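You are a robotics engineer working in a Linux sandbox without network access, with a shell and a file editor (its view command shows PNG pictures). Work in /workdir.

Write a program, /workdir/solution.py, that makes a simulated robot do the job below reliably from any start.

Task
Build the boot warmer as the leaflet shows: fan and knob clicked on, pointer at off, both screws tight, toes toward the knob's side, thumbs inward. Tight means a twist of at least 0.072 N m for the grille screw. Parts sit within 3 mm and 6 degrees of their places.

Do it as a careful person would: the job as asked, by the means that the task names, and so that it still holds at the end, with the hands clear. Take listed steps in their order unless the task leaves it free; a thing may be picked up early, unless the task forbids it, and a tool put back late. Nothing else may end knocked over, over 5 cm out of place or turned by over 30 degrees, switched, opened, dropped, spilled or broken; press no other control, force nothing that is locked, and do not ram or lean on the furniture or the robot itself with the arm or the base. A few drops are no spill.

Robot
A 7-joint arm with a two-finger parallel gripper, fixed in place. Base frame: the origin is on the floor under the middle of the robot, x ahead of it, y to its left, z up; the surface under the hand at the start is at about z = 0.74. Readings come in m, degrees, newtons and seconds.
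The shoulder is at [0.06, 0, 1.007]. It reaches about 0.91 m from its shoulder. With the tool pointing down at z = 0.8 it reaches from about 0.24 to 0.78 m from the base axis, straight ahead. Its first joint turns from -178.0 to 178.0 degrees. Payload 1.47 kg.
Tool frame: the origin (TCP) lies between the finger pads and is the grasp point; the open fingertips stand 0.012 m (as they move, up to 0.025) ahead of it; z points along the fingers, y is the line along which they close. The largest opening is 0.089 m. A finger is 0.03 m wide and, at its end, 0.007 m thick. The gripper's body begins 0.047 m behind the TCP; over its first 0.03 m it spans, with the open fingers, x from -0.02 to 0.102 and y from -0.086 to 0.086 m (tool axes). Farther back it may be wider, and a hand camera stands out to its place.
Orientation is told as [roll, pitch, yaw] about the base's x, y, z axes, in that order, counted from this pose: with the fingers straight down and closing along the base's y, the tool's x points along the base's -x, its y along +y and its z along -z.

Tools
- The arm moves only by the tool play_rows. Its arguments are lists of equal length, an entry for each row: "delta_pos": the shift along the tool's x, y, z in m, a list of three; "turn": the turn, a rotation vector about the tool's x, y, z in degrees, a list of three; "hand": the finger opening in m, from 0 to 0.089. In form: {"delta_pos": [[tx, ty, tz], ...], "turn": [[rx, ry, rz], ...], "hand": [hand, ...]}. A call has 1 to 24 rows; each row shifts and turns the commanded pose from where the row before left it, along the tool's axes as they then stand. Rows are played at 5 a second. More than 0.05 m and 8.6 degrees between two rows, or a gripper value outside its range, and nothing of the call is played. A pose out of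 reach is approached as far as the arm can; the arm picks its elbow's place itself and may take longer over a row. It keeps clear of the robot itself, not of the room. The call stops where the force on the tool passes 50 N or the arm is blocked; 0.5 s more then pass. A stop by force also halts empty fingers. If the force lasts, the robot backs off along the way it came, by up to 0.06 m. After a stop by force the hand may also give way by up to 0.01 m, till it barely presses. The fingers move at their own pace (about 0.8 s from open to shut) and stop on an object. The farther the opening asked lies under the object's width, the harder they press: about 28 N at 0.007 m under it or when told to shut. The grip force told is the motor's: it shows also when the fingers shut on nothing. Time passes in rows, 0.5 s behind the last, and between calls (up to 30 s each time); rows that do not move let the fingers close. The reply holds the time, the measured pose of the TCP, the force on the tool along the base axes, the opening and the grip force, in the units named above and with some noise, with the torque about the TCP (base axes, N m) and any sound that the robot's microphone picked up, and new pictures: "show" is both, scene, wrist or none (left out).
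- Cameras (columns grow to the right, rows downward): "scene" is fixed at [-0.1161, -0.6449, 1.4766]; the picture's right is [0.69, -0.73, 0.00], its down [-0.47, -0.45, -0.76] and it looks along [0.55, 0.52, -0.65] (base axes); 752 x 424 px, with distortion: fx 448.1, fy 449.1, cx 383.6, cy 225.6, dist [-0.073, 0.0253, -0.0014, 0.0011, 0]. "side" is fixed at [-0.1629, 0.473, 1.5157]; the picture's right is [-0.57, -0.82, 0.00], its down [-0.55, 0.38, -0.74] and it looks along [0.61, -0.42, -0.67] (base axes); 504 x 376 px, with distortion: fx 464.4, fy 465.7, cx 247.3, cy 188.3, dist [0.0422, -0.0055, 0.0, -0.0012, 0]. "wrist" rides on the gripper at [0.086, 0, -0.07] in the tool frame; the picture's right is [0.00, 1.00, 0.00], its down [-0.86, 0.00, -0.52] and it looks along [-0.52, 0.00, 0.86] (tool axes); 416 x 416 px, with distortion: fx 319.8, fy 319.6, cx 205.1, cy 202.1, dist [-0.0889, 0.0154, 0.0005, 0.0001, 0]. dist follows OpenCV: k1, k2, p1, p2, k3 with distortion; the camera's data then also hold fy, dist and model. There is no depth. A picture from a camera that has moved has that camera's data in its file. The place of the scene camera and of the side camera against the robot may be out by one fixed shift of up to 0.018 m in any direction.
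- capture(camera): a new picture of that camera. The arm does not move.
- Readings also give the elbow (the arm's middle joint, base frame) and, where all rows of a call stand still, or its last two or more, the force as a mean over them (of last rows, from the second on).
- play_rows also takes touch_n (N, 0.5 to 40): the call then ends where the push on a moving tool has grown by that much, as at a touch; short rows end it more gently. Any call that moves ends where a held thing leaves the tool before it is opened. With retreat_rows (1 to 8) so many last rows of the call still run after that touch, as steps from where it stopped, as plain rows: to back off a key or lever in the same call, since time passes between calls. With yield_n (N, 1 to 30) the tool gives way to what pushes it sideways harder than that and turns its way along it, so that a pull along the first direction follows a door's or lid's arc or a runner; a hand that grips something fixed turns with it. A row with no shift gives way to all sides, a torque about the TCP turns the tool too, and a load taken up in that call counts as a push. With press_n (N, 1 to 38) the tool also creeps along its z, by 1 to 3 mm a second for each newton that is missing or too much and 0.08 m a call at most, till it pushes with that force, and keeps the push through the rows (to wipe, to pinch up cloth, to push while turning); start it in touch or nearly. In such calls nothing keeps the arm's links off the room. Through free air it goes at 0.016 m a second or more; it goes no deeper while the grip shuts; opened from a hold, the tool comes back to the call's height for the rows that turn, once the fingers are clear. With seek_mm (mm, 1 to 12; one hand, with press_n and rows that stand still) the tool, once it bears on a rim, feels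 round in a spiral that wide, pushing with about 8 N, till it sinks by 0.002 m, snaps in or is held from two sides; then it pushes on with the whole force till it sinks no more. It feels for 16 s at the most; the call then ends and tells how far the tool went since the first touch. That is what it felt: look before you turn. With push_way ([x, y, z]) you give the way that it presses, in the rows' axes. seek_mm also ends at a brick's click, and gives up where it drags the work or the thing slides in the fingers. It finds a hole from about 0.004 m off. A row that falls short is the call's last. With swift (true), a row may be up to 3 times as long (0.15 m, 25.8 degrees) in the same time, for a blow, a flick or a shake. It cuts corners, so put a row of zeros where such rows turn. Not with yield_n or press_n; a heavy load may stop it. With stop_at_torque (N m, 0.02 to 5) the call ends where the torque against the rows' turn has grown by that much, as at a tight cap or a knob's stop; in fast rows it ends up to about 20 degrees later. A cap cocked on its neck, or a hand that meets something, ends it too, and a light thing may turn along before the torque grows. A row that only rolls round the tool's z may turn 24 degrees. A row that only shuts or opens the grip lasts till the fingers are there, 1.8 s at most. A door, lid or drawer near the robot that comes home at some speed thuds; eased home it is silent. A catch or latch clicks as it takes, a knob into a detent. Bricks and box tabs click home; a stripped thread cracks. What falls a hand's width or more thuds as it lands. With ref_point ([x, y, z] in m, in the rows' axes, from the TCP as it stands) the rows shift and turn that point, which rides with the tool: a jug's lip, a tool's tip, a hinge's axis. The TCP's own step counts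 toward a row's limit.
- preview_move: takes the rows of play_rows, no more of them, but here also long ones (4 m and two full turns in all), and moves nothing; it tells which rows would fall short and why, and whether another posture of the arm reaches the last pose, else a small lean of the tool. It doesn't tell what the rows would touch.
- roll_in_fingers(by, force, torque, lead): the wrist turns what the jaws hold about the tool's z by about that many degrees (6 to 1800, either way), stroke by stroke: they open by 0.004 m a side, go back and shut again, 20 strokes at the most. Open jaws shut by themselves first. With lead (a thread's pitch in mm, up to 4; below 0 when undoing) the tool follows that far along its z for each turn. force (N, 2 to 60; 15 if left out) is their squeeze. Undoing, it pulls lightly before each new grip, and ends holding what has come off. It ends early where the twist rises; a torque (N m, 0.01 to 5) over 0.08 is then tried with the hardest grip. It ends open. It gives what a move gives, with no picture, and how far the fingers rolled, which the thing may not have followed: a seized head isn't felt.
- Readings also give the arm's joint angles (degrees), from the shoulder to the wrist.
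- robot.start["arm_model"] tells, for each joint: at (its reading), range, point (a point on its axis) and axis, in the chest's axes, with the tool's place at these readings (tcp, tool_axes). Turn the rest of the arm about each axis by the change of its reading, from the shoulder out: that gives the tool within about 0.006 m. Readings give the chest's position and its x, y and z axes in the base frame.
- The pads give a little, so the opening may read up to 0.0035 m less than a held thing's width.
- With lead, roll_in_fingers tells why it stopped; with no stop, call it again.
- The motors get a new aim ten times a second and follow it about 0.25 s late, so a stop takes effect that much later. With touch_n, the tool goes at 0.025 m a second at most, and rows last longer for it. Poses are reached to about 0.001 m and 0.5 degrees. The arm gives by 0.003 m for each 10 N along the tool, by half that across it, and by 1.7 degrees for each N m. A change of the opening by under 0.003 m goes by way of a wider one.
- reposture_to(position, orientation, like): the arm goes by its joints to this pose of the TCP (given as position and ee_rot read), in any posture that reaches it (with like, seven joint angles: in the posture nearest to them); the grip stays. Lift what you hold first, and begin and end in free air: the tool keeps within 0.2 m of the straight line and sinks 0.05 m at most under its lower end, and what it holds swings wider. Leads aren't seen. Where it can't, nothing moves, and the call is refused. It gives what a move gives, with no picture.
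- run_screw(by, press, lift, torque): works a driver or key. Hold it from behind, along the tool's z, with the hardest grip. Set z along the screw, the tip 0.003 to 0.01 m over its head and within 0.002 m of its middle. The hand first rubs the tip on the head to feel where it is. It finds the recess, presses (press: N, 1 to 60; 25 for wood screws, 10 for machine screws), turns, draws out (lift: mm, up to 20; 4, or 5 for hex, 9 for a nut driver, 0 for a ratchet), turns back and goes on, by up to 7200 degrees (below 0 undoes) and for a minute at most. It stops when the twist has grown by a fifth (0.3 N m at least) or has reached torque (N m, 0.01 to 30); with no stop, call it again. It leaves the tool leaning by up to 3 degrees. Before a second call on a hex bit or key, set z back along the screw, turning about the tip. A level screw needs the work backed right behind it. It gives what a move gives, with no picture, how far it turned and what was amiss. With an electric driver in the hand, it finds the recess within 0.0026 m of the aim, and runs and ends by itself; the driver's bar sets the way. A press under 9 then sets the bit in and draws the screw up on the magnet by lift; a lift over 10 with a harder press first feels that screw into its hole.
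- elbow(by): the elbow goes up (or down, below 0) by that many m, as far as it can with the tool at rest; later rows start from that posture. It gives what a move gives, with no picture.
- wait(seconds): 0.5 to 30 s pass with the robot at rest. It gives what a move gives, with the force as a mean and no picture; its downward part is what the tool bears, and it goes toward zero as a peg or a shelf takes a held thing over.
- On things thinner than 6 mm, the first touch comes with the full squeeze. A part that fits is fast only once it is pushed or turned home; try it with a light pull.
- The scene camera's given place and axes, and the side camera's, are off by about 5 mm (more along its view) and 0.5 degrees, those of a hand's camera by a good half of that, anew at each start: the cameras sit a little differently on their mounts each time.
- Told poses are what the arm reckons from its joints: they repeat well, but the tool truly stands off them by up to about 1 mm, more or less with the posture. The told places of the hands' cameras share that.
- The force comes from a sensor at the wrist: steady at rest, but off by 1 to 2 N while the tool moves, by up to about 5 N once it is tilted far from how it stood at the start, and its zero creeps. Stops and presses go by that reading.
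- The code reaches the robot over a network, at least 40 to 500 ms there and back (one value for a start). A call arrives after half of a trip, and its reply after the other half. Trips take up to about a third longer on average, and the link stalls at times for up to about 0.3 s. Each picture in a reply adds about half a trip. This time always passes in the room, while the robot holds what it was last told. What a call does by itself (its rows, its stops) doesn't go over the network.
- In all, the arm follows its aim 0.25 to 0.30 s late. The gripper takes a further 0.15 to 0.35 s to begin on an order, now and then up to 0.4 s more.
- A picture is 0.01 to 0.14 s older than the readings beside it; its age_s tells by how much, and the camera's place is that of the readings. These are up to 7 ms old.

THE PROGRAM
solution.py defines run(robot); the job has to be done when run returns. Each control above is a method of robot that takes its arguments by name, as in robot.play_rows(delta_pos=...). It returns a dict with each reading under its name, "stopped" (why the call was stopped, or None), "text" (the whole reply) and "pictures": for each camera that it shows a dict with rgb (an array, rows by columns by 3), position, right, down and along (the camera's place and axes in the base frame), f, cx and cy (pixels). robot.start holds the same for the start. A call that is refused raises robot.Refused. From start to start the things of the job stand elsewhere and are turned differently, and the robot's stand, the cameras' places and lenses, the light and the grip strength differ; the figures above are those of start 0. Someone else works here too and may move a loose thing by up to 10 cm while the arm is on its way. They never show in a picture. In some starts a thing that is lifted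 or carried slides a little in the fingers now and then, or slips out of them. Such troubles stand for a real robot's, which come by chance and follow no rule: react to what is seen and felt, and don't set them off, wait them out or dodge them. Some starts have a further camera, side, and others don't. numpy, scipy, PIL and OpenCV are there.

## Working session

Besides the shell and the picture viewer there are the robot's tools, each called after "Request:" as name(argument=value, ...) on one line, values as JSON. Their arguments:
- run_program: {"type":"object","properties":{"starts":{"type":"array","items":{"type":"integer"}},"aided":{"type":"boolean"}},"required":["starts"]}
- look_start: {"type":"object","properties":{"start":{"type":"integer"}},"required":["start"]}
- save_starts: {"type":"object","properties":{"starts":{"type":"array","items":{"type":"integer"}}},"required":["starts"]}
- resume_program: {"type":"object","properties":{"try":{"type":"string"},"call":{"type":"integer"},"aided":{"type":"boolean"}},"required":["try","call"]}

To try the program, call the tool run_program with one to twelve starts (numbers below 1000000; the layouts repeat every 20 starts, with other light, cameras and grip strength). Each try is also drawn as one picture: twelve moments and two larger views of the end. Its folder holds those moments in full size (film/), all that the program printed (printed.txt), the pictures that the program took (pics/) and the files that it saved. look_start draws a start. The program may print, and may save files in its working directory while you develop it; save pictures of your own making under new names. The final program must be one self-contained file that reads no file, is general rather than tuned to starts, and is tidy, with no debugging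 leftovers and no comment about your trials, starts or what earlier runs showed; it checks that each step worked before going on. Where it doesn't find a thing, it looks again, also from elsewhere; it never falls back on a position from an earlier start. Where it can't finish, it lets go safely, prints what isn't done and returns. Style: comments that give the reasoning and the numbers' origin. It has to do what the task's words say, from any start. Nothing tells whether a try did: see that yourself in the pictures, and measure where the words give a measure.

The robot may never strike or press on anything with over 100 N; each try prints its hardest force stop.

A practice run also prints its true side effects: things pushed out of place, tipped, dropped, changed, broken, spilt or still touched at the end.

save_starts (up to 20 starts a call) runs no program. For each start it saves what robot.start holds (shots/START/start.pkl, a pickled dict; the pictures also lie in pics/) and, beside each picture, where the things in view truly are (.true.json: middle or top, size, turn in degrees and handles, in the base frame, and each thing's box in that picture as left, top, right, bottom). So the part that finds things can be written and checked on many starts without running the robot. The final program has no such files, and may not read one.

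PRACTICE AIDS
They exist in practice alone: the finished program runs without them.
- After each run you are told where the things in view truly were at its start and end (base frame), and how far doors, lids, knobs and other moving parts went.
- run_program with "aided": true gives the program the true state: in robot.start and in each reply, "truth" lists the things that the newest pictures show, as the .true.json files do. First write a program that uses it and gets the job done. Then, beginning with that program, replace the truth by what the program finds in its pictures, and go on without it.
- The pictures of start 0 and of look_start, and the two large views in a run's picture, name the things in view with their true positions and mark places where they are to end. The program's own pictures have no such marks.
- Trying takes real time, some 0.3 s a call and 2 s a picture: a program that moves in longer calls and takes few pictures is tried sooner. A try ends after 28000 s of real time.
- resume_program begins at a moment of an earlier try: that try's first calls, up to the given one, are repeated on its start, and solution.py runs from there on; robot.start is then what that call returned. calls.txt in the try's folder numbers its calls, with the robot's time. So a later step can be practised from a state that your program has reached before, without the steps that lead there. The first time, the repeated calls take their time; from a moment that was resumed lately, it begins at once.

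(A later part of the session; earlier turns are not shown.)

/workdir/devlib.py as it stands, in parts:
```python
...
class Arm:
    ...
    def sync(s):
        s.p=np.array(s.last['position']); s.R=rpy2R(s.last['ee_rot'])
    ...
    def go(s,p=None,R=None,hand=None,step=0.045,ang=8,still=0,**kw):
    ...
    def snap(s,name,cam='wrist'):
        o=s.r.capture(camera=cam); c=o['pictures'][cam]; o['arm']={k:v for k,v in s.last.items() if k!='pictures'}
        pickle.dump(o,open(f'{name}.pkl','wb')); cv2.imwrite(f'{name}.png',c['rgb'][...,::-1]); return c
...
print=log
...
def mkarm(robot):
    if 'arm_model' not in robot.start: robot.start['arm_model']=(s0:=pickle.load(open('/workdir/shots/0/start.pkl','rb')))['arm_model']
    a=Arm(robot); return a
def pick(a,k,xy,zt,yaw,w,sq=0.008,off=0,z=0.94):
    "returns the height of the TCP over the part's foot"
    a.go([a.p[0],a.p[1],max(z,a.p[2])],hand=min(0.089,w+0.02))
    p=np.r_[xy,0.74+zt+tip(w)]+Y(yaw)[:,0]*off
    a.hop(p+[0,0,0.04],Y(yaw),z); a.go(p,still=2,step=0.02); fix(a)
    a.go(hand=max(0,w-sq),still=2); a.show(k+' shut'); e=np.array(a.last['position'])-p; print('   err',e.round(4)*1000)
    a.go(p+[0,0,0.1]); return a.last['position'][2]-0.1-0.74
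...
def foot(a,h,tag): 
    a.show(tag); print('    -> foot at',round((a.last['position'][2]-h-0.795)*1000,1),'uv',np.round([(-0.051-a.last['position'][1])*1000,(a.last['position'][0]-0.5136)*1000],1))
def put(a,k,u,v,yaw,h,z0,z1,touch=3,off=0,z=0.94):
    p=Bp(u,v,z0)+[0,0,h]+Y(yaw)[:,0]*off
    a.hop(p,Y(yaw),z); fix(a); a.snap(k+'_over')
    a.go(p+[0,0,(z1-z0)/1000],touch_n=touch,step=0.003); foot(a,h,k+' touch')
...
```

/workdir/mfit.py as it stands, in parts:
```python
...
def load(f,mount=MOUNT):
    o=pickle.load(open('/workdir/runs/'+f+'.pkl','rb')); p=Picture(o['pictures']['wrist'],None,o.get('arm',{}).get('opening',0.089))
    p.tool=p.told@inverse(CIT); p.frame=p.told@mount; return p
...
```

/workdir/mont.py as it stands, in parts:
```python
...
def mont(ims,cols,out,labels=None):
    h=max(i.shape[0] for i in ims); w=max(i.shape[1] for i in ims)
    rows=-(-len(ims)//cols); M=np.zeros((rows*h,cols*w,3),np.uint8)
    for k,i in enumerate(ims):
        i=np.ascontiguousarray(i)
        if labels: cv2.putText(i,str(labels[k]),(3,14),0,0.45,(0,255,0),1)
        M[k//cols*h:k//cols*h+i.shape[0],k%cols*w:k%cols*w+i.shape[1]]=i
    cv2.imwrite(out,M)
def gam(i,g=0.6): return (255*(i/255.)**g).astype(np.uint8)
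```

```bash
cd /workdir; cat src/a_geom.py src/b0_hand.py src/c_edges.py
```

```text
import itertools

import cv2
import numpy as np
from scipy.spatial import ConvexHull
from scipy.spatial.transform import Rotation

MM = 0.001
UP = np.array([0.0, 0.0, 1.0])


# ---------------------------------------------------------------- geometry
# A pose is a 4 x 4 matrix. Lengths are in m and angles in degrees.

def pose(position=(0, 0, 0), axes=None):
    out = np.eye(4)
    out[:3, 3] = position
    if axes is not None:
        out[:3, :3] = axes
    return out


def rotation(vector):
    """The matrix of a rotation vector in degrees."""
    return cv2.Rodrigues(np.radians(np.asarray(vector, float)))[0]


def rotation_vector(axes):
    return Rotation.from_matrix(axes).as_rotvec(degrees=True)


def spin(yaw, position=(0, 0, 0)):
    return pose(position, rotation([0, 0, yaw]))


def inverse(frame):
    return pose(-frame[:3, :3].T @ frame[:3, 3], frame[:3, :3].T)


def carry(frame, points):
    """Points given in a frame, told in the frame's parent."""
    return np.asarray(points, float) @ frame[:3, :3].T + frame[:3, 3]


def shifted(frame, by):
    return pose(frame[:3, 3] + by, frame[:3, :3])


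def heading(vector):
    return np.degrees(np.arctan2(vector[1], vector[0]))


def wrap(angle, period=360.0):
    return (angle + period / 2) % period - period / 2


def unit(vector):
    return vector / np.linalg.norm(vector, axis=-1, keepdims=True)


def angle_between(a, b):
    return np.degrees(np.arccos(np.clip(unit(np.asarray(a, float)) @ unit(np.asarray(b, float)), -1, 1)))


def apart(a, b):
    """The level distance between two poses."""
    return np.linalg.norm(a[:2, 3] - b[:2, 3])


def nudged(frame, step):
    """The pose shifted by step[:3] and turned about its origin by step[3:] (radians), in the parent's axes."""
    return pose(frame[:3, 3] + step[:3], rotation(np.degrees(step[3:])) @ frame[:3, :3])


class Solid:
    """A convex body: its corners, its face planes, and its edges with the two faces that meet in each."""

    def __init__(self, points):
        points = np.asarray(points, float)
        hull = ConvexHull(points)
        self.corners = points[hull.vertices]
        self.planes = np.unique(hull.equations.round(6), axis=0)
        ends, faces = [], []
        for face, (simplex, neighbours) in enumerate(zip(hull.simplices, hull.neighbors)):
            for opposite, other in enumerate(neighbours):
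                pair = hull.equations[[face, other], :3]
                if other > face and pair[0] @ pair[1] < 0.99999:
                    ends.append(points[np.delete(simplex, opposite)])
                    faces.append(pair)
        self.ends, self.faces = np.array(ends), np.array(faces)

    def distance(self, points):
        """How far points lie outside; near corners it tells too little, which errs on the safe side."""
        return (points @ self.planes[:, :3].T + self.planes[:, 3]).max(-1)

    def hides(self, eye, points, swell):
        """Whether the body, grown by swell, lies between the eye and each point."""
        start = self.planes[:, :3] @ eye + self.planes[:, 3] - swell
        slope = (points - eye) @ self.planes[:, :3].T
        crossing = -start / np.where(np.abs(slope) < 1e-12, 1e-12, slope)
        enter = np.where(slope < 0, crossing, 0).max(1)
        leave = np.where(slope >= 0, crossing, 1).min(1)
        return enter < np.minimum(leave, 1)


def oblong(width, depth, z, radius=0.0, x=0.0, y=0.0, steps=3):
    """The corners (m) of a level rectangle given in mm, rounded by radius, counter-clockwise."""
    points = []
    for quarter, (sx, sy) in enumerate([(1, 1), (-1, 1), (-1, -1), (1, -1)]):
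        for angle in np.radians(90 * quarter + np.linspace(0, 90, steps + 1 if radius else 1)):
            points.append([x + sx * (width / 2 - radius) + radius * np.cos(angle),
                           y + sy * (depth / 2 - radius) + radius * np.sin(angle), z])
    return np.array(points) * MM


def circle(diameter, z, x=0.0, y=0.0, steps=20):
    angles = np.linspace(0, 2 * np.pi, steps, endpoint=False)
    return np.stack([x + diameter / 2 * np.cos(angles), y + diameter / 2 * np.sin(angles),
                     np.full(steps, z)], 1) * MM


def loft(*outlines):
    return Solid(np.vstack(outlines))


def block(width, depth, low, high, radius=0.0, x=0.0, y=0.0):
    return loft(oblong(width, depth, low, radius, x, y), oblong(width, depth, high, radius, x, y))


def cylinder(diameter, low, high, x=0.0, y=0.0):
    return loft(circle(diameter, low, x, y), circle(diameter, high, x, y))


def along_edges(ends, spacing):
    """Evenly spread points on line segments: the points, their directions, and each one's segment."""
    span = ends[:, 1] - ends[:, 0]
    length = np.linalg.norm(span, axis=1)
    total = np.cumsum(length)
    at = np.arange(spacing / 2, total[-1], spacing) if len(ends) else np.zeros(0)
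    index = np.searchsorted(total, at)
    way = span[index] / length[index, None]
    return ends[index, 1] - way * (total[index] - at)[:, None], way, index


# ---------------------------------------------------------------- the hand's shape

def tip_depth(opening):
    """How far the fingertips stand ahead of the TCP. They ride on 55 mm links: 12 mm open, 25 mm shut."""
    return 0.012 + 0.055 * (np.sqrt(1 - ((opening / 2 - 0.009) / 0.055) ** 2) - 0.7643)


def finger_solids(opening, known={}):
    """The fingers and their links in the tool frame, sized from pictures of the hand."""
    key = round(opening / MM * 2) / 2
    if key not in known:
        half, tip = key / 2, tip_depth(key * MM) / MM
        known[key] = []
        for side in (-1, 1):
            known[key] += [
                block(30, 7, tip - 42, tip, y=side * (half + 3.5)),
                block(30, 13, tip - 42, tip - 8, y=side * (half + 8)),
                loft(oblong(22, 17, tip - 40, y=side * (half + 10)), oblong(22, 17, tip - 54, y=side * (half + 10)),
                     oblong(22, 1, tip - 72, y=side * (half + 41)), oblong(22, 1, tip - 84, y=side * (half + 41)),
                     oblong(22, 14, -62, y=side * 20))]
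    return known[key]


# ---------------------------------------------------------------- pictures and edge fitting

class Picture:
    """A picture with its camera. frame is the camera's pose: x right, y down, z along the view."""

    def __init__(self, data, tool=None, opening=None):
        self.rgb = np.asarray(data["rgb"])[..., :3]
        self.size = np.array(self.rgb.shape[1::-1])
        self.focal = np.array([data["f"], data.get("fy", data["f"])], float)
        self.centre = np.array([data["cx"], data["cy"]], float)
        self.dist = np.array(data.get("dist", [0] * 5), float)
        axes = Rotation.from_matrix(np.array([data["right"], data["down"], data["along"]]).T).as_matrix()
        self.told = pose(data["position"], axes)
        self.frame = self.told
        self.tool, self.opening = tool, opening
        self.cache = {}

    @property
    def eye(self):
        return self.frame[:3, 3]

    def project(self, points):
        seen = (np.asarray(points, float) - self.eye) @ self.frame[:3, :3]
        depth = np.maximum(seen[..., 2], 1e-3)
        x, y = np.clip(seen[..., 0] / depth, -3, 3), np.clip(seen[..., 1] / depth, -3, 3)
        k1, k2, p1, p2, k3 = self.dist
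        r2 = np.minimum(x * x + y * y, 1.5)  # the lens polynomial means nothing far outside the picture
        gain = 1 + r2 * (k1 + r2 * (k2 + r2 * k3))
        return np.stack([x * gain + 2 * p1 * x * y + p2 * (r2 + 2 * x * x),
                         y * gain + p1 * (r2 + 2 * y * y) + 2 * p2 * x * y], -1) * self.focal + self.centre

    def rays(self, pixels):
        flat = (np.asarray(pixels, float).reshape(-1, 1, 2) - self.centre) / self.focal
        flat = cv2.undistortPoints(flat, np.eye(3), self.dist).reshape(-1, 2)
        return unit(np.c_[flat, np.ones(len(flat))] @ self.frame[:3, :3].T)

    def on_level(self, pixels, z):
        rays = self.rays(pixels)
        return self.eye + rays * ((z - self.eye[2]) / np.minimum(rays[:, 2:], -1e-3))

    def paint(self, mask, corners, value=1):
        """Fills the outline of a convex body's corners into a mask."""
        if np.all((corners - self.eye) @ self.frame[:3, 2] > 0.01):
            outline = cv2.convexHull((self.project(corners) * 8).round().astype(np.int32))
            cv2.fillConvexPoly(mask, outline, value, shift=3)

    @property
    def clear(self):
        """1 where the picture is not taken up by the robot's own fingers."""
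        if "clear" not in self.cache:
            mask = np.zeros(self.rgb.shape[:2], np.uint8)
            if self.tool is not None:
                for solid in finger_solids(self.opening):
                    self.paint(mask, carry(self.tool, solid.corners))
            self.cache["clear"] = 1 - cv2.dilate(mask, np.ones((7, 7), np.uint8))
        return self.cache["clear"]

    def sample(self, image, pixels):
        """Values of an image between its pixels; 0 outside it."""
        flat = np.asarray(pixels, np.float32).reshape(-1, 2)
        padded = np.zeros((-(-max(len(flat), 1) // 1024) * 1024, 2), np.float32)
        padded[:len(flat)] = flat
        values = cv2.remap(image, padded.reshape(-1, 1024, 2), None, cv2.INTER_LINEAR)
        return values.reshape((-1,) + image.shape[2:])[:len(flat)].reshape(pixels.shape[:-1] + image.shape[2:])

    @property
    def opponent(self):
        """Brightness and two colour differences. Brightness counts half, since shadows change it most."""
        if "opponent" not in self.cache:
            mix = np.array([[0.17, 0.17, 0.16], [0.8, -1.0, 0.0], [0.0, 0.72, -1.0]], np.float32)
            self.cache["opponent"] = cv2.GaussianBlur(self.rgb.astype(np.float32) @ mix.T, (0, 0), 0.7)
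        return self.cache["opponent"]


class Mark:
    """A closed line on a level face. sign is 1 if it is darker inside, -1 if lighter, 0 if either."""

    def __init__(self, outline, sign=0, facing=1):
        self.ends = np.stack([outline, np.roll(outline, -1, 0)], 1)
        self.sign, self.facing = sign, facing


class Shape:
    """A thing as convex solids, with marks drawn on them."""

    def __init__(self, solids, marks=()):
        self.solids, self.marks = list(solids), list(marks)
        self.corners = np.vstack([solid.corners for solid in self.solids])
        self.middle = (self.corners.min(0) + self.corners.max(0)) / 2
        self.radius = np.linalg.norm(self.corners - self.middle, axis=1).max()

    def edges(self, eye, spacing):
        """Points on the outlines, sharp creases and marks seen from eye: points, directions, signs."""
        found = []
        for solid in self.solids:
            front = np.einsum("efk,ek->ef", solid.faces, eye - solid.ends[:, 0]) > 0
            sharp = np.einsum("ek,ek->e", solid.faces[:, 0], solid.faces[:, 1]) < 0.3
            ends = solid.ends[(front[:, 0] != front[:, 1]) | (front.all(1) & sharp)]
            points, ways, _ = along_edges(ends, spacing)
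            seen = np.ones(len(points), bool)
            for other in self.solids:
                if other is not solid:
                    seen &= ~other.hides(eye, points, 0.3 * MM)
            found.append((points[seen], ways[seen], np.zeros(seen.sum())))
        for mark in self.marks:
            if (eye[2] - mark.ends[0, 0, 2]) * mark.facing > 0.25 * np.linalg.norm(eye - mark.ends[0, 0]):
                points, ways, _ = along_edges(mark.ends, spacing)
                seen = np.ones(len(points), bool)
                for solid in self.solids:
                    seen &= ~solid.hides(eye, points + mark.facing * 0.3 * MM * UP, 0)
                found.append((points[seen], ways[seen] * mark.facing, np.full(seen.sum(), mark.sign)))
        return [np.concatenate(column) for column in zip(*found)]


class Edges:
    """A shape's edge points in one picture, each with the offset (px) to the edge that the picture shows there."""

    def __init__(self, picture, shape, frame, reach, others=()):
        eye = carry(inverse(frame), picture.eye)
        spacing = max(3.0 * np.linalg.norm(eye - shape.middle) / picture.focal[0], shape.radius / 60)
        points, ways, signs = shape.edges(eye, spacing)
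        placed = carry(frame, points)
        pixels = picture.project(placed)
        along = picture.project(placed + 1e-4 * ways @ frame[:3, :3].T) - pixels
        use = (picture.sample(picture.clear, pixels) > 0) & np.all((pixels > 5) & (pixels < picture.size - 6), 1)
        use &= np.linalg.norm(along, axis=1) > 1e-4
        for other, where in others:
            back = inverse(where)
            for solid in other.solids:
                use &= ~solid.hides(carry(back, picture.eye), carry(back, placed), 1.5 * MM)
        self.picture, self.points, pixels, along = picture, points[use], pixels[use], unit(along[use])
        self.normals = np.stack([-along[:, 1], along[:, 0]], 1)

        steps = np.arange(-reach - 1.5, reach + 1.51, 0.5)
        grid = pixels[:, None] + steps[:, None] * self.normals[:, None]
        profile = sum(picture.sample(picture.opponent, grid + k * along[:, None]) for k in (-1, 0, 1)) / 3
        slope, steps = (profile[:, 3:] - profile[:, :-3]) / 1.5, (steps[3:] + steps[:-3]) / 2
        signs = signs[use, None]
        strength = np.where(signs == 0, np.linalg.norm(slope, axis=2), 2 * signs * slope[..., 0])
        left, mid, right = strength[:, :-2], strength[:, 1:-1], strength[:, 2:]
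        # Of several edges the nearer is preferred, unless a farther one is much stronger.
        merit = np.sqrt(np.maximum(mid, 0)) * np.exp(-0.5 * (steps[1:-1] / reach) ** 2) * ((mid >= left) & (mid > right))
        best, rows = merit.argmax(1), np.arange(len(pixels))
        left, mid, right = left[rows, best], mid[rows, best], right[rows, best]
        self.offsets = steps[best + 1] + 0.25 * np.clip((left - right) / np.minimum(left - 2 * mid + right, -1e-6), -1, 1)
        self.targets = pixels + self.offsets[:, None] * self.normals
        # Grain makes slopes of up to 2 grey levels per pixel; from 8 on an edge counts in full.
        self.weights = np.clip((mid - 2) / 6, 0, 1) * (merit[rows, best] > 0)

    def misses(self, frame):
        return np.einsum("nk,nk->n", self.picture.project(carry(frame, self.points)) - self.targets, self.normals)


LEVEL = np.eye(6)[[0, 1, 5]]  # the ways a thing can move on a level surface


def robust_step(misses, weights, count, scale, stiffness):
    """Gauss-Newton with Cauchy weights on misses(step); stiffness pulls each parameter toward no change."""
    step = np.zeros(count)
    rest = misses(step)
    slopes = np.stack([(misses(1e-5 * way) - rest) / 1e-5 for way in np.eye(count)], 1)
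    for _ in range(6):
        weighted = slopes.T * (weights / (1 + ((rest + slopes @ step) / scale) ** 2))
        step = -np.linalg.solve(weighted @ slopes + np.diag(stiffness), weighted @ rest)
    return step


def fit(shape, frame, pictures, freedom=LEVEL, reaches=(5, 3, 2, 2), others=()):
    """Moves a pose along the given freedoms till the shape's edges lie on those in the pictures.

    Gives the pose and the share of the shape's visible edge that the pictures bear out to within 1 px.
    """
    # What the edges leave undecided stays as it is: 10 mm or 0.5 rad cost as much as one pixel.
    stiffness = np.abs(freedom) @ np.array([1e4] * 3 + [4.0] * 3)
    for reach in reaches:
        edges = [Edges(picture, shape, frame, reach, others) for picture in pictures]
        weights = np.concatenate([e.weights for e in edges])
        if weights.sum() < 4:
            return frame, 0.0

        def misses(step):
            return np.concatenate([e.misses(nudged(frame, step @ freedom)) for e in edges])

        step = robust_step(misses, weights, len(freedom), max(0.5, reach / 4), stiffness)
        share = np.mean(np.minimum(2 * weights, 1) * (np.abs(misses(step)) < 1))
        frame = nudged(frame, step @ freedom)
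    return frame, share
```

```bash
cd /workdir; cat drvlib.py m1.py m2.py m3.py mfit.py; cat runs/018_start0/solution.py; cat sl.sh mont.py; tail -5 runs/025_start0/calls.txt
```

```text
from mfit import *
import devlib
V=np.vstack
c=lambda d,l: circle(d,-l,steps=16)
DRV=Shape([Solid(a) for a in [V([c(1,-101),c(5.5,-96),c(5.5,0)]),V([c(19.4,0),c(26.4,5),c(24,22)]),V([c(24,22),c(31.8,44),c(33,83)]),V([c(33,83),c(32,92),c(26.7,97.5),c(13.6,100.5)])]])
def inhand(a,name,H,lg):
    d=a.snap(name); p=Picture(d); T=p.told@inverse(CIT); p.frame=p.told@MOUNT; F=T@H
    fr=np.array([np.r_[T[:3,0],0,0,0],np.r_[T[:3,1],0,0,0],np.r_[T[:3,2],0,0,0],np.r_[0,0,0,T[:3,1]],np.r_[0,0,0,T[:3,0]]])
    F,s=fit(DRV,F,[p],fr,reaches=(20,15,10,6,4,3,2)); H=inverse(T)@F
    devlib.log('   ',name,round(s,2),'alpha',np.degrees(np.arctan2(H[0,2],H[2,2])).round(1),'G',(carry(H,[0,0,-lg])*1000).round(1),'tip',(carry(H,[0,0,.101])*1000).round(1))
    cv2.imwrite(name+'_o.png',overlay(p,DRV,F,416,half=208))
    return H
def alpha(H): return np.degrees(np.arctan2(H[0,2],H[2,2]))
def guess(al,G,lg): R=rotation([0,al,0]); return pose(np.array(G)+R[:,2]*lg,R)
from mfit import *
import os
def L(*pats): return [load(f[len('runs/'):-4]) for p in pats for f in sorted(glob.glob(f'runs/{p}.pkl'))]
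V=np.vstack
def B(w,d,a,b,r=0,x=0,y=0): return V([oblong(w,d,a,r,x,y),oblong(w,d,b,r,x,y)])
def C(d,a,b,x=0,y=0): return V([circle(d,a,x,y),circle(d,b,x,y)])
def knob(d,h,d2,h2,px,pl,pw): return [V([C(d,0,h),circle(d2,h2)])],[Mark(oblong(pl,pw,h2,x=px),-1)]
def fan(d,h,r,bz,lean,th,ph,bl): 
    S=[C(d,0,h)]
    for k in range(7):
        b=V([oblong(r-7,th,bl,x=(r+7)/2,y=-lean),oblong(r-7,th,bz,x=(r+7)/2,y=lean)]); S.append(carry(spin(ph+k*360/7),b))
    return S,[]
def grille(w,d,h,tw,tl,t0,t1,hw,hl,hh,sw,sl,sp,hd,hv): return [B(w,d,0,h),B(tw,tl,t0,t1),B(hw,hl,h,hh)],[Mark(oblong(sl,sw,h,y=k*sp)) for k in range(-3,4)]+[Mark(circle(hd,t1,0,s*hv)) for s in(-1,1)]
def pod(w,d,h,hw,hl,hh): return [B(w,d,0,h),B(hw,hl,h,hh)],[]
def collar(w,d,h,t,r,iw,idd,fz): return [B(w,d,0,h,r)],[Mark(oblong(w-2*t,d-2*t,h))]
def filt(w,h,c): return [V([B(w,w,c,h-c),B(w-2*c,w-2*c,0,h)])],[]
def tube(w,d,h,r,t): return [B(w,d,0,h,r)],[Mark(oblong(w-2*t,d-2*t,h),1)]
def screw(d,a,b,d2,s): return [V([C(d,a,b),circle(d2,20)]),C(s,0,a)],[]
def boot(w,d,h,w1,y1a,y1b,z1,r1,w2,y2a,y2b,z2,r2,w3,y3a,y3b,z3,r3,sy,sl,sx):
    return [B(w,d,0,h,1.5),V([oblong(w,d,h,1.5)]+[oblong(a,c-b,z,r,0,(b+c)/2) for a,b,c,z,r in[(w1,y1a,y1b,z1,r1),(w2,y2a,y2b,z2,r2),(w3,y3a,y3b,z3,r3)]])],[Mark(oblong(2,sl,z3,x=k*sx,y=sy),1) for k in(-1,0,1)]
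def glove(w,d,h,w1,d1,z1,r1,w2,d2,z2,r2,w3,d3,z3,r3,ta,tz,tb,tzz,td):
    ax=unit(np.array([tb-ta,0,tzz-tz])); Rm=np.stack([np.cross([0,1,0],ax),[0,1,0],ax],1)
    th=V([circle(td,0,steps=12)@Rm.T+np.array(p)*MM for p in([ta,0,tz],[tb,0,tzz])])
    return [B(w,d,0,h,1.5),V([oblong(w,d,h,1.5)]+[oblong(a,b,z,r) for a,b,z,r in[(w1,d1,z1,r1),(w2,d2,z2,r2),(w3,d3,z3,r3)]]),th],[]
S=lambda x,y,yaw:spin(yaw,[x,y,0.74])
J=dict(
knob=(knob,dict(d=32,h=18,d2=30,h2=20,px=-9,pl=14,pw=4),[(S(.3435,-.517,10),L('004_start0/knob?'))],['h2']),
fan=(fan,dict(d=16,h=24,r=24,bz=10,lean=3.5,th=1.5,ph=0,bl=0.5),[(S(.435,-.505,93),L('004_start0/fan?','006_start0/fanlow?'))],['ph']),
grille=(grille,dict(w=66,d=68,h=11.5,tw=22,tl=108,t0=1,t1=4,hw=8,hl=38,hh=25,sw=4.6,sl=59,sp=9,hd=6,hv=44),[(S(.382,-.262,-107),L('004_start0/grille?','006_start0/grillelow?'))],[]),
pod=(pod,dict(w=40,d=30,h=12,hw=6,hl=18,hh=36),[(S(.397,.423,121),L('006_start0/podlow?','005_start0/pod0','005_start0/collar?'))],[]),
collar=(collar,dict(w=58,d=50,h=12,t=3,r=2,iw=41,idd=31,fz=3),[(S(.575,.331,-77),L('006_start0/collar?'))],[]),
filt=(filt,dict(w=58,h=16,c=1.5),[(S(.338,-.38,76),L('004_start0/filt?'))],[]),
gtube=(tube,dict(w=25,d=19,h=65,r=2,t=2),[(S(.6,.26,-13),L('006_start0/gtube?'))],[]),
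btube=(tube,dict(w=40,d=30,h=110,r=2,t=2),[(S(.382,.086,-9),L('004_start0/tip?'))],[]),
screw=(screw,dict(d=9,a=16,b=18.5,d2=6,s=4.8),[(S(.595,-.372,0),L('004_start0/s2?'))],[]),
boot=(boot,dict(w=47,d=37,h=20,w1=47,y1a=-36,y1b=20,z1=42,r1=12,w2=36,y2a=-52,y2b=16,z2=54,r2=14,w3=26,y3a=-48,y3b=0,z3=60,r3=9,sy=-34,sl=18,sx=7),[(S(.563+.0113,.184+.0113,-45),L('006_start0/boot?','006_start0/bootlow?'))],['z3']),
glove=(glove,dict(w=32,d=26,h=20,w1=40,d1=22,z1=42,r1=6,w2=32,d2=15,z2=64,r2=5,w3=16,d3=10,z3=70,r3=3,ta=14,tz=30,tb=29,tzz=48,td=11),[(S(.511+.0056,-.255-.0033,150),L('004_start0/glove?','006_start0/glovelow?'))],['z3']))
ims=[]
for k in sys.argv[1:]:
    b,d,sets,fx=J[k]; sh,F=tune(b,d,sets,fx)
    ps=sets[0][1]; ims+=[overlay(ps[i],sh,F[0],270) for i in np.linspace(0,len(ps)-1,3 if len(sys.argv)>4 else 6).round().astype(int)]
mont(ims,6,'v/a.png')
from mfit import *
def L(*pats): return [load(f[len('runs/'):-4]) for p in pats for f in sorted(glob.glob(f'runs/{p}.pkl'))]
V=np.vstack
def drv(z,pitch,ds,dn0,dn1,ln,db0,lb0,db1,lb1,db2,lb2,de,le,lt):
    F=pose([0,0,z*MM],rotation([0,90+pitch,0]))   # local z towards the tip, origin at the neck's front
    c=lambda d,l: carry(F,circle(d,-l,steps=16))
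    return [V([c(1,-lt),c(ds,-lt+5),c(ds,0)]),V([c(dn0-7,0),c(dn0,5),c(dn1,ln)]),V([c(dn1,ln),c(db0,lb0),c(db1,lb1)]),V([c(db1,lb1),c(db2,lb2),c(de,le)])],[]
sh,F=tune(drv,dict(z=14,pitch=3,ds=6,dn0=27,dn1=26,ln=25,db0=32,lb0=45,db1=33,lb1=88,db2=30,lb2=99,de=16,le=105,lt=100),[(spin(91,[0.313,0.001,0.74]),L('004_start0/drv?','004_start0/tip?'))],[],prior=0.3)
ps=L('004_start0/drv?','004_start0/tip?')
mont([overlay(ps[i],sh,F[0],500) for i in (1,2,3,4,8,9)],3,'v/a.png')
from mfit import *
V=np.vstack
c=lambda d,l: circle(d,-l,steps=16)
sh=Shape([Solid(a) for a in [V([c(1,-101),c(5.5,-96),c(5.5,0)]),V([c(19.4,0),c(26.4,5),c(24,22)]),V([c(24,22),c(31.8,44),c(33,83)]),V([c(33,83),c(32,92),c(26.7,97.5),c(13.6,100.5)])]],[Mark(c(24,22)),Mark(c(33,83))][:0])
def infit(name,al,x,z):
    p=load(name); p.cache['clear']=np.ones((416,416),np.uint8); T=p.tool
    R=rotation([0,al,0]); F=T@pose(np.array([x,0,z])*MM+R[:,2]*0.068,R)
    fr=np.array([np.r_[T[:3,0],0,0,0],np.r_[T[:3,1],0,0,0],np.r_[T[:3,2],0,0,0],np.r_[0,0,0,T[:3,1]],np.r_[0,0,0,T[:3,0]]])
    F,s=fit(sh,F,[p],fr,reaches=(20,15,10,6,4,3,2)); H=inverse(T)@F
    print(name,round(s,2),'alpha',np.degrees(np.arctan2(H[0,2],H[2,2])).round(1),'G',(carry(H,[0,0,-.068])*1000).round(1),'tip',(carry(H,[0,0,.101])*1000).round(1))
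    return overlay(p,sh,F,416,half=208),np.degrees(np.arctan2(H[0,2],H[2,2])),carry(H,[0,0,-.068])*1000
if __name__=='__main__':
  ims=[]; x,z=0,9.5
  for n,al in [('d_up',87),('d_arc2',72),('d_arc3',61),('d_arc4',52),('d_arc5',43),('d_arc6',35),('d_arc7',26),('d_arc8',17),('d_arc9',8),('d_arc10',-2),('d_off',-2),('d_free',-2)]:
    im,a,G=infit('017_start0/'+n,al,x,z); ims.append(im); x,z=G[0],G[2]
  mont(ims,4,'v/a.png')
import sys,glob,pickle
for f in ['a_geom','b0_hand','c_edges']: exec(open(f'/workdir/src/{f}.py').read())
from scipy.optimize import least_squares
from mont import mont,gam
H=np.array([-0.66,1.25,-3.75,-0.04,-0.26,0.12])
MOUNT=pose(H[:3]*MM,rotation(H[3:]).T)
st=pickle.load(open('/workdir/shots/0/start.pkl','rb'))
def cam_in_tool(st):
    m=st['arm_model']; A=np.array(st['chest axes']).T
    T=pose(A@m['tcp']+st['chest position'],Rotation.from_matrix(A@np.array(m['tool_axes']).T).as_matrix())
    return inverse(T)@Picture(st['pictures']['wrist']).told
CIT=cam_in_tool(st)
def load(f,mount=MOUNT):
    o=pickle.load(open('/workdir/runs/'+f+'.pkl','rb')); p=Picture(o['pictures']['wrist'],None,o.get('arm',{}).get('opening',0.089))
    p.tool=p.told@inverse(CIT); p.frame=p.told@mount; return p
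def overlay(p,shape,frame,size=280,g=0.75,others=(),half=None):
    c=p.project(carry(frame,shape.middle)); u=p.project(carry(frame,shape.corners)); h=half or max(18,np.abs(u-c).max()*1.15); k=size/2/h
    im=cv2.warpAffine(gam(p.rgb,g)[...,::-1].copy(),np.array([[k,0,size/2-k*c[0]],[0,k,size/2-k*c[1]]]),(size,size),flags=cv2.INTER_CUBIC)
    e=Edges(p,shape,frame,2,others)
    for q,w,o in zip(p.project(carry(frame,e.points)),e.weights,e.offsets):
        cv2.circle(im,tuple(((q-c)*k*8+size*4).astype(int)),8,(0,255,0) if abs(o)<.7 and w>.3 else (0,0,255),-1,cv2.LINE_AA,3)
    return im
def tune(build,d0,sets,fixed=(),prior=0.5):
    "build(d)->(list of point arrays, marks); sets=[(frame,pictures)]"
    keys=[k for k in d0 if k not in fixed]; d=dict(d0)
    def raw(d): s,m=build(**d); return np.vstack(list(s)+[k.ends[:,0] for k in m])
    def shp(d): s,m=build(**d); return Shape([Solid(a) for a in s],m)
    frames=[f for f,_ in sets]
    for reach in (5,4,3,2,2,2):
        sh=shp(d); V=raw(d); obs=[]
        ends=np.concatenate([s.ends for s in sh.solids]+[m.ends for m in sh.marks])
        idx=np.linalg.norm(ends[:,:,None]-V,axis=3).argmin(2); sp=ends[:,1]-ends[:,0]
        for i,(_,ps) in enumerate(sets):
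            if reach==5: frames[i],_=fit(sh,frames[i],ps,reaches=(8,5,3))
            for p in ps:
                e=Edges(p,sh,frames[i],reach)
                t=np.clip(np.einsum('nek,ek->ne',e.points[:,None]-ends[:,0],sp)/(sp**2).sum(1),0,1)
                j=np.linalg.norm(ends[:,0]+t[...,None]*sp-e.points[:,None],axis=2).argmin(1)
                obs.append((i,e,idx[j],t[np.arange(len(j)),j][:,None]))
        def res(x):
            V=raw({**d,**dict(zip(keys,x))}); r=[(x[:len(keys)]-[d0[k] for k in keys])*prior]
            F=[nudged(f,(x[len(keys)+3*i:][:3]*[MM,MM,.02])@LEVEL) for i,f in enumerate(frames)]
            for i,e,ij,t in obs:
                e.points=V[ij[:,0]]*(1-t)+V[ij[:,1]]*t; r.append(e.misses(F[i])*np.sqrt(e.weights))
            return np.concatenate(r)
        o=least_squares(res,np.r_[[d[k] for k in keys],np.zeros(3*len(sets))],loss='cauchy',f_scale=max(.4,reach/5),max_nfev=15)
        d.update(zip(keys,o.x)); frames=[nudged(f,(o.x[len(keys)+3*i:][:3]*[MM,MM,.02])@LEVEL) for i,f in enumerate(frames)]
    sh=shp(d)
    print(build.__name__,{k:round(float(v),1) for k,v in d.items()},'med',np.median(np.abs(o.fun)).round(2),[(np.round(f[:2,3]*1000,1).tolist(),round(float(heading(f[:,0])),1)) for f in frames])
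    return sh,frames
import sys; sys.path.insert(0,'/workdir')
from drvlib import *
from devlib import *
def run(robot):
    a=mkarm(robot); a.hand=0.0
    a.go(hand=0.02,still=1); a.go(a.p+[0,0,0.1]); a.go(hand=0.055)
    hd=np.radians(92.1); d=np.array([np.cos(hd),np.sin(hd),0]); lg=0.05
    G=np.array([0.3126,-0.0011,0])-lg*d; yaw=92.1-180
    p=np.r_[G[:2],0.746+tip(0.033)]
    a.hop(p+[0,0,0.05],Y(yaw),0.96); a.go(p,still=2,step=0.02)
    a.go(hand=0.0,still=2); a.show('shut')
    a.go(p+[0,0,0.22]); H=inhand(a,'d_up',guess(87,[0,0,0.0145],lg),lg)
    g=0.0145; L=lg+0.101
    def at(tilt,slope,T):
        R=Y(-90)@rodr([0,-np.radians(tilt),0]); s=np.radians(slope)
        return T-L*np.array([0,np.cos(s),-np.sin(s)])-g*R[:,2],R
    T=Bp(-106,51,-14)
    a.go(*at(47,50.2,T+np.array([0,-0.04,0.06])))
    a.go(*at(47,50.2,T),touch_n=3); a.show('in')
    T=Bp(-110,51,-14)
    for k in range(1,11):
        a.go(*at(47*(1-k/10),50.2+39.8*k/10,T),still=2); a.show(f'arc{k}'); H=inhand(a,f'd_arc{k}',guess(min(87,alpha(H)-(8.7 if k>1 else 0)),carry(H,[0,0,-lg]),lg),lg)
        if alpha(H)<9: break
    p,R=at(0,90,T); p=p+R[:,0]*(-carry(H,[0,0,-lg])[0]-0.001); p[1]=Bp(-109.5,0)[1]-carry(H,[0,0,-lg])[0]-0.002
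    a.go(p,R,still=2); H=inhand(a,'d_fin',guess(0,carry(H,[0,0,-lg]),lg),lg)
    a.go(a.p+[0,-0.012,0],still=2); a.show('off')
    a.go(a.p+[0,0,0.06],still=2);  H=inhand(a,'d_free',H,lg)
    t=carry(H,[0,0,0.101]); R=Y(180)
    a.go(Bp(0,-29,40)-R@t,R,still=2); H=inhand(a,'d_over',H,lg)
    a.go(Bp(0,-29,19)-R@t,R,still=2); H=inhand(a,'d_near',H,lg)
    pickle.dump(H,open('H.pkl','wb'))
    o=a.last=robot.run_screw(by=3000,press=8,lift=4,torque=0.12); a.show('run'); a.sync(); H=inhand(a,'d_ran',H,lg)
#!/bin/bash
sed -e 's/the commanded pose now lies on the row.s line, as far along as the tool got//; s/the force on the tool changed by as much as was asked/TOUCH/; s/the commanded pose is now the measured one//; s/, /,/g' $1 | cut -c1-${2:-420}
import cv2,numpy as np,sys
def mont(ims,cols,out,labels=None):
    h=max(i.shape[0] for i in ims); w=max(i.shape[1] for i in ims)
    rows=-(-len(ims)//cols); M=np.zeros((rows*h,cols*w,3),np.uint8)
    for k,i in enumerate(ims):
        i=np.ascontiguousarray(i)
        if labels: cv2.putText(i,str(labels[k]),(3,14),0,0.45,(0,255,0),1)
        M[k//cols*h:k//cols*h+i.shape[0],k%cols*w:k%cols*w+i.shape[1]]=i
    cv2.imwrite(out,M)
def gam(i,g=0.6): return (255*(i/255.)**g).astype(np.uint8)
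191 461.4 s play_rows
192 463.0 s play_rows
193 464.1 s play_rows
194 464.2 s capture
195 464.3 s capture
```

View /workdir/start0/pics/000_scene.png

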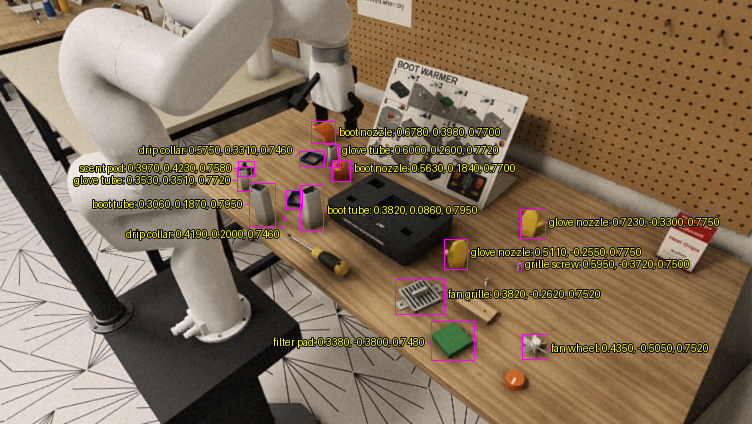

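```bash
cd /workdir; python - <<'E'
import json,glob
seen={}
for f in sorted(glob.glob('shots/0/**/*.true.json',recursive=True)):
    t=json.load(open(f)); L=t if isinstance(t,list) else t.get('things',t)
    for e in L: seen[(e['name'],tuple(e['centre']))]=e
for k,e in sorted(seen.items()): print(k,e['yaw'],e['size'])
E
cat > solution.py <<'E'
import sys; sys.path.insert(0,'/workdir')
from drvlib import *
from devlib import *
def tr(robot,n,near):
    c=robot.capture(camera='wrist'); L=[t for t in c['truth'] if n in t['name']]
    if L: t=min(L,key=lambda t:np.linalg.norm(np.array(t['centre'][:2])-near[:2])); print('    TRUTH',t['name'],t['centre'],t['yaw'],t['tilt'],np.round((np.array(t['foot_top_z'])-0.795)*1000))
def rel(a,robot,k,n,w):
    a.go(hand=w,still=2); a.sync(); p=a.p.copy(); a.go(a.p+[0,0,0.07]); a.snap(k+'_done'); tr(robot,n,p)
def seat(a,k,h,deep):
    for t in (6,10,16):
        a.go(a.p+[0,0,-deep],touch_n=t,step=0.004); foot(a,h,k+f' push{t}')
def run(robot):
    a=mkarm(robot); a.hand=0.012
    h=pick(a,'pod',(0.359,0.294),0.022,134+90,0.006,z=0.96)
    put(a,'pod',92,51,180,h,8,-25,touch=3,z=0.96)
    a.go(a.p+[0,0,-0.02],touch_n=6,step=0.004); foot(a,h,'pod push')
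    rel(a,robot,'pod','pod',0.012)
    h=pick(a,'btube',(0.3818,0.0851),0.085,171,0.030,z=1.0)
    put(a,'btube',-92,51,90,h,12,-35,touch=3,z=1.03); seat(a,'btube',h,0.035)
    rel(a,robot,'btube','boot tube',0.045)
    h=pick(a,'btube2',(0.306,0.187),0.085,103+90,0.040,z=1.03)
    put(a,'btube2',92,51,180,h,12,-35,touch=3,z=1.03); seat(a,'btube2',h,0.035)
    rel(a,robot,'btube2','boot tube',0.055)
    h=pick(a,'collar',(0.419,0.2),0.003,211,0.050,z=1.03)
    put(a,'collar',-92,51,90,h,100,-3,touch=3,z=1.03); seat(a,'collar',h,0.02)
    rel(a,robot,'collar','collar',0.06)
E
```

```text
('boot nozzle', (0.563, 0.184, 0.77)) -45.0 [0.047, 0.072, 0.06]
('boot nozzle', (0.678, 0.398, 0.77)) -114.0 [0.047, 0.072, 0.06]
('boot tube', (0.306, 0.187, 0.795)) 103.0 [0.04, 0.03, 0.11]
('boot tube', (0.382, 0.086, 0.795)) -9.0 [0.04, 0.03, 0.11]
('drip collar', (0.419, 0.2, 0.746)) 31.0 [0.058, 0.05, 0.012]
('drip collar', (0.575, 0.331, 0.746)) -77.0 [0.058, 0.05, 0.012]
('fan grille', (0.382, -0.262, 0.752)) -107.0 [0.066, 0.108, 0.025]
('fan wheel', (0.435, -0.505, 0.752)) 93.0 [0.049, 0.046, 0.024]
('filter pad', (0.338, -0.38, 0.748)) 76.0 [0.058, 0.058, 0.016]
('glove nozzle', (0.511, -0.255, 0.775)) 150.0 [0.053, 0.026, 0.07]
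('glove nozzle', (0.723, -0.33, 0.775)) -73.0 [0.053, 0.026, 0.07]
('glove tube', (0.353, 0.351, 0.772)) 153.0 [0.025, 0.019, 0.065]
('glove tube', (0.6, 0.26, 0.772)) -13.0 [0.025, 0.019, 0.065]
('grille screw', (0.595, -0.372, 0.75)) -135.0 [0.009, 0.009, 0.02]
('scent pod', (0.359, 0.294, 0.758)) 134.0 [0.04, 0.03, 0.036]
('scent pod', (0.397, 0.423, 0.758)) 121.0 [0.04, 0.03, 0.036]
```

Request:
resume_program(try="runs/025_start0", call=195, aided=true)

```text
start 0: the program ran to its end; ended at 582 s after 77 calls; force stops 0; side effects: none; picture: runs/026_start0/film.png
truly, at the start (base frame, m): filter pad middle [0.338, -0.38, 0.748], turned 76.0 degrees; fan grille middle [0.382, -0.262, 0.752], turned -107.0 degrees; scent pod middle [0.359, 0.294, 0.758], turned 134.0 degrees; boot tube middle [0.306, 0.187, 0.795], turned 103.0 degrees; drip collar middle [0.575, 0.331, 0.746], turned -77.0 degrees; boot nozzle middle [0.563, 0.184, 0.77], turned -45.0 degrees; glove tube middle [0.353, 0.351, 0.772], turned 153.0 degrees; glove nozzle middle [0.511, -0.255, 0.775], turned 150.0 degrees; scent pod middle [0.397, 0.423, 0.758], turned 121.0 degrees; boot tube middle [0.382, 0.086, 0.795], turned -9.0 degrees; drip collar middle [0.419, 0.2, 0.746], turned 31.0 degrees; boot nozzle middle [0.678, 0.398, 0.77], turned -114.0 degrees; glove tube middle [0.6, 0.26, 0.772], turned -13.0 degrees; glove nozzle middle [0.723, -0.33, 0.775], turned -73.0 degrees; fan wheel middle [0.435, -0.505, 0.752], turned 93.0 degrees; grille screw middle [0.595, -0.372, 0.75], turned -135.0 degrees
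truly, at the end (base frame, m): filter pad middle [0.529, -0.051, 0.795], turned 90.0 degrees; fan grille middle [0.529, -0.051, 0.807], turned -90.0 degrees; scent pod middle [0.564, -0.143, 0.782], turned 90.0 degrees; boot tube middle [0.565, -0.143, 0.831], turned 90.0 degrees; drip collar middle [0.575, 0.331, 0.746], turned -77.0 degrees; boot nozzle middle [0.561, 0.203, 0.77], turned -59.0 degrees; glove tube middle [0.353, 0.351, 0.772], turned 153.0 degrees; glove nozzle middle [0.511, -0.255, 0.775], turned 150.0 degrees; scent pod middle [0.564, 0.041, 0.782], turned 90.0 degrees; boot tube middle [0.56, 0.127, 0.788], turned 86.0 degrees; drip collar middle [0.565, 0.042, 0.801], turned -90.0 degrees; boot nozzle middle [0.678, 0.398, 0.77], turned -114.0 degrees; glove tube middle [0.6, 0.26, 0.772], turned -13.0 degrees; glove nozzle middle [0.723, -0.33, 0.775], turned -73.0 degrees; grille screw middle [0.485, -0.051, 0.793], turned -61.0 degrees; grille screw middle [0.507, -0.345, 0.75], turned -56.0 degrees
```

```bash
cd /workdir; ./sl.sh runs/026_start0/log.txt 260; python - <<'E'
from mont import *
import glob
n=['pod_done','btube_over','btube_done','btube2_over','btube2_done','collar_over','collar_done']
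mont([gam(cv2.imread(f'runs/026_start0/{k}.png'),.75) for k in n],4,'v/a.png',n)
E
```

```text
pod shut t 475.0 p [0.3595,0.2946,0.7867] [0.0,0.2,-136.1] F [-0.4,0.2,0.0] T [-0.02,-0.07,0.02] op 0.006 27.3 | ['mean force: [-0.35,-0.05,0.01]']
   err [0.5 0.6 0.1]
pod touch t 485.8 p [0.5651,-0.1425,0.8372] [0.0,0.1,179.9] F [0.0,0.0,0.1] T [0.0,-0.11,0.03] op 0.006 27.1 | ["stopped in row 6: TOUCH; "]
    -> foot at -4.3 uv [91.5 51.5]
pod push t 487.7 p [0.5652,-0.1426,0.8197] [0.0,0.2,179.9] F [-2.9,1.1,5.3] T [0.0,-0.04,0.04] op 0.006 26.7 | []
    -> foot at -21.8 uv [91.6 51.6]
    TRUTH scent pod [0.564,-0.143,0.782] 90.0 0 [-31.   5.]
btube shut t 502.4 p [0.3809,0.0856,0.8499] [0.0,0.2,171.0] F [-0.2,0.4,2.6] T [-0.04,0.02,0.01] op 0.0299 26.9 | ['mean force: [-0.31,0.14,1.12]']
   err [-0.9  0.5  0.3]
btube touch t 510.5 p [0.5643,0.0407,0.9051] [0.1,0.1,90.0] F [-0.3,0.0,1.1] T [-0.02,-0.03,0.02] op 0.0299 27.0 | ["stopped in row 6: TOUCH; "]
    -> foot at 1.2 uv [-91.7  50.7]
btube push6 t 511.6 p [0.5651,0.0409,0.9048] [0.1,0.1,90.0] F [-0.5,-0.2,0.8] T [0.02,-0.05,0.01] op 0.0299 27.6 | ["stopped in row 3: TOUCH; "]
    -> foot at 0.9 uv [-91.9  51.5]
btube push10 t 512.9 p [0.5654,0.0409,0.9048] [0.1,0.1,90.0] F [-0.2,0.2,-0.1] T [-0.02,-0.06,0.02] op 0.0299 27.1 | ["stopped in row 3: TOUCH; "]
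    -> foot at 0.9 uv [-91.9  51.8]
btube push16 t 514.4 p [0.5654,0.0409,0.9045] [0.1,0.1,90.0] F [-0.8,0.5,1.0] T [-0.05,-0.06,0.01] op 0.0299 27.1 | ["stopped in row 4: TOUCH; "]
    -> foot at 0.6 uv [-91.9  51.8]
    TRUTH boot tube [0.565,0.065,0.831] -90.0 39 [-20.  91.]
btube2 shut t 527.8 p [0.3055,0.1867,0.849] [0.1,0.1,-167.0] F [-0.7,0.3,-0.1] T [-0.05,-0.12,0.02] op 0.04 27.5 | ['mean force: [-0.81,0.13,0.05]']
   err [-0.5 -0.3  0.1]
btube2 touch t 539.6 p [0.5647,-0.1428,0.8848] [0.1,0.0,-179.8] F [-0.7,0.1,0.2] T [0.0,-0.06,0.02] op 0.04 27.4 | ["stopped in row 13: TOUCH; "]
    -> foot at -19.0 uv [91.8 51.1]
btube2 push6 t 540.8 p [0.5648,-0.1428,0.8848] [0.1,0.0,-179.8] F [-0.1,-0.1,0.6] T [0.04,0.05,0.01] op 0.04 27.7 | ["stopped in row 3: TOUCH; "]
    -> foot at -19.0 uv [91.8 51.2]
btube2 push10 t 542.1 p [0.5649,-0.1429,0.8848] [0.1,0.0,-179.8] F [-0.7,-0.1,0.9] T [0.07,0.03,0.01] op 0.04 27.6 | ["stopped in row 3: TOUCH; "]
    -> foot at -19.0 uv [91.9 51.3]
btube2 push16 t 543.5 p [0.5652,-0.1434,0.8848] [0.0,-0.2,-179.8] F [-1.0,0.6,1.6] T [-0.04,-0.08,0.02] op 0.04 27.4 | ["stopped in row 4: TOUCH; "]
    -> foot at -19.0 uv [92.4 51.6]
    TRUTH boot tube [0.565,-0.143,0.831] 90.0 0 [-19.  91.]
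collar shut t 558.0 p [0.4191,0.1998,0.7658] [0.1,-0.1,-149.0] F [-0.4,0.2,-0.1] T [-0.03,-0.06,0.02] op 0.0499 27.3 | ['mean force: [-0.54,0.26,0.36]']
   err [ 0.1 -0.2  0.2]
collar touch t 575.1 p [0.5652,0.0418,0.821] [0.1,0.0,90.2] F [0.0,0.8,0.7] T [-0.09,0.02,0.02] op 0.0499 27.4 | ["stopped in row 11: TOUCH; "]
    -> foot at 0.4 uv [-92.8  51.6]
collar push6 t 576.2 p [0.5661,0.0417,0.8211] [0.1,0.0,90.2] F [0.1,0.5,1.0] T [-0.08,0.05,0.02] op 0.0499 28.0 | ["stopped in row 3: TOUCH; "]
    -> foot at 0.5 uv [-92.7  52.5]
collar push10 t 577.5 p [0.5656,0.0419,0.8211] [0.1,0.0,90.2] F [-0.2,0.6,0.8] T [-0.08,-0.04,0.01] op 0.0499 27.2 | ["stopped in row 3: TOUCH; "]
    -> foot at 0.5 uv [-92.9  52. ]
collar push16 t 579.0 p [0.5659,0.0421,0.821] [0.0,0.0,90.2] F [-0.4,0.7,0.6] T [-0.11,-0.09,0.01] op 0.0499 27.2 | ["stopped in row 4: TOUCH; "]
    -> foot at 0.4 uv [-93.1  52.3]
    TRUTH drip collar [0.565,0.042,0.801] -90.0 0 [ 0. 12.]
```

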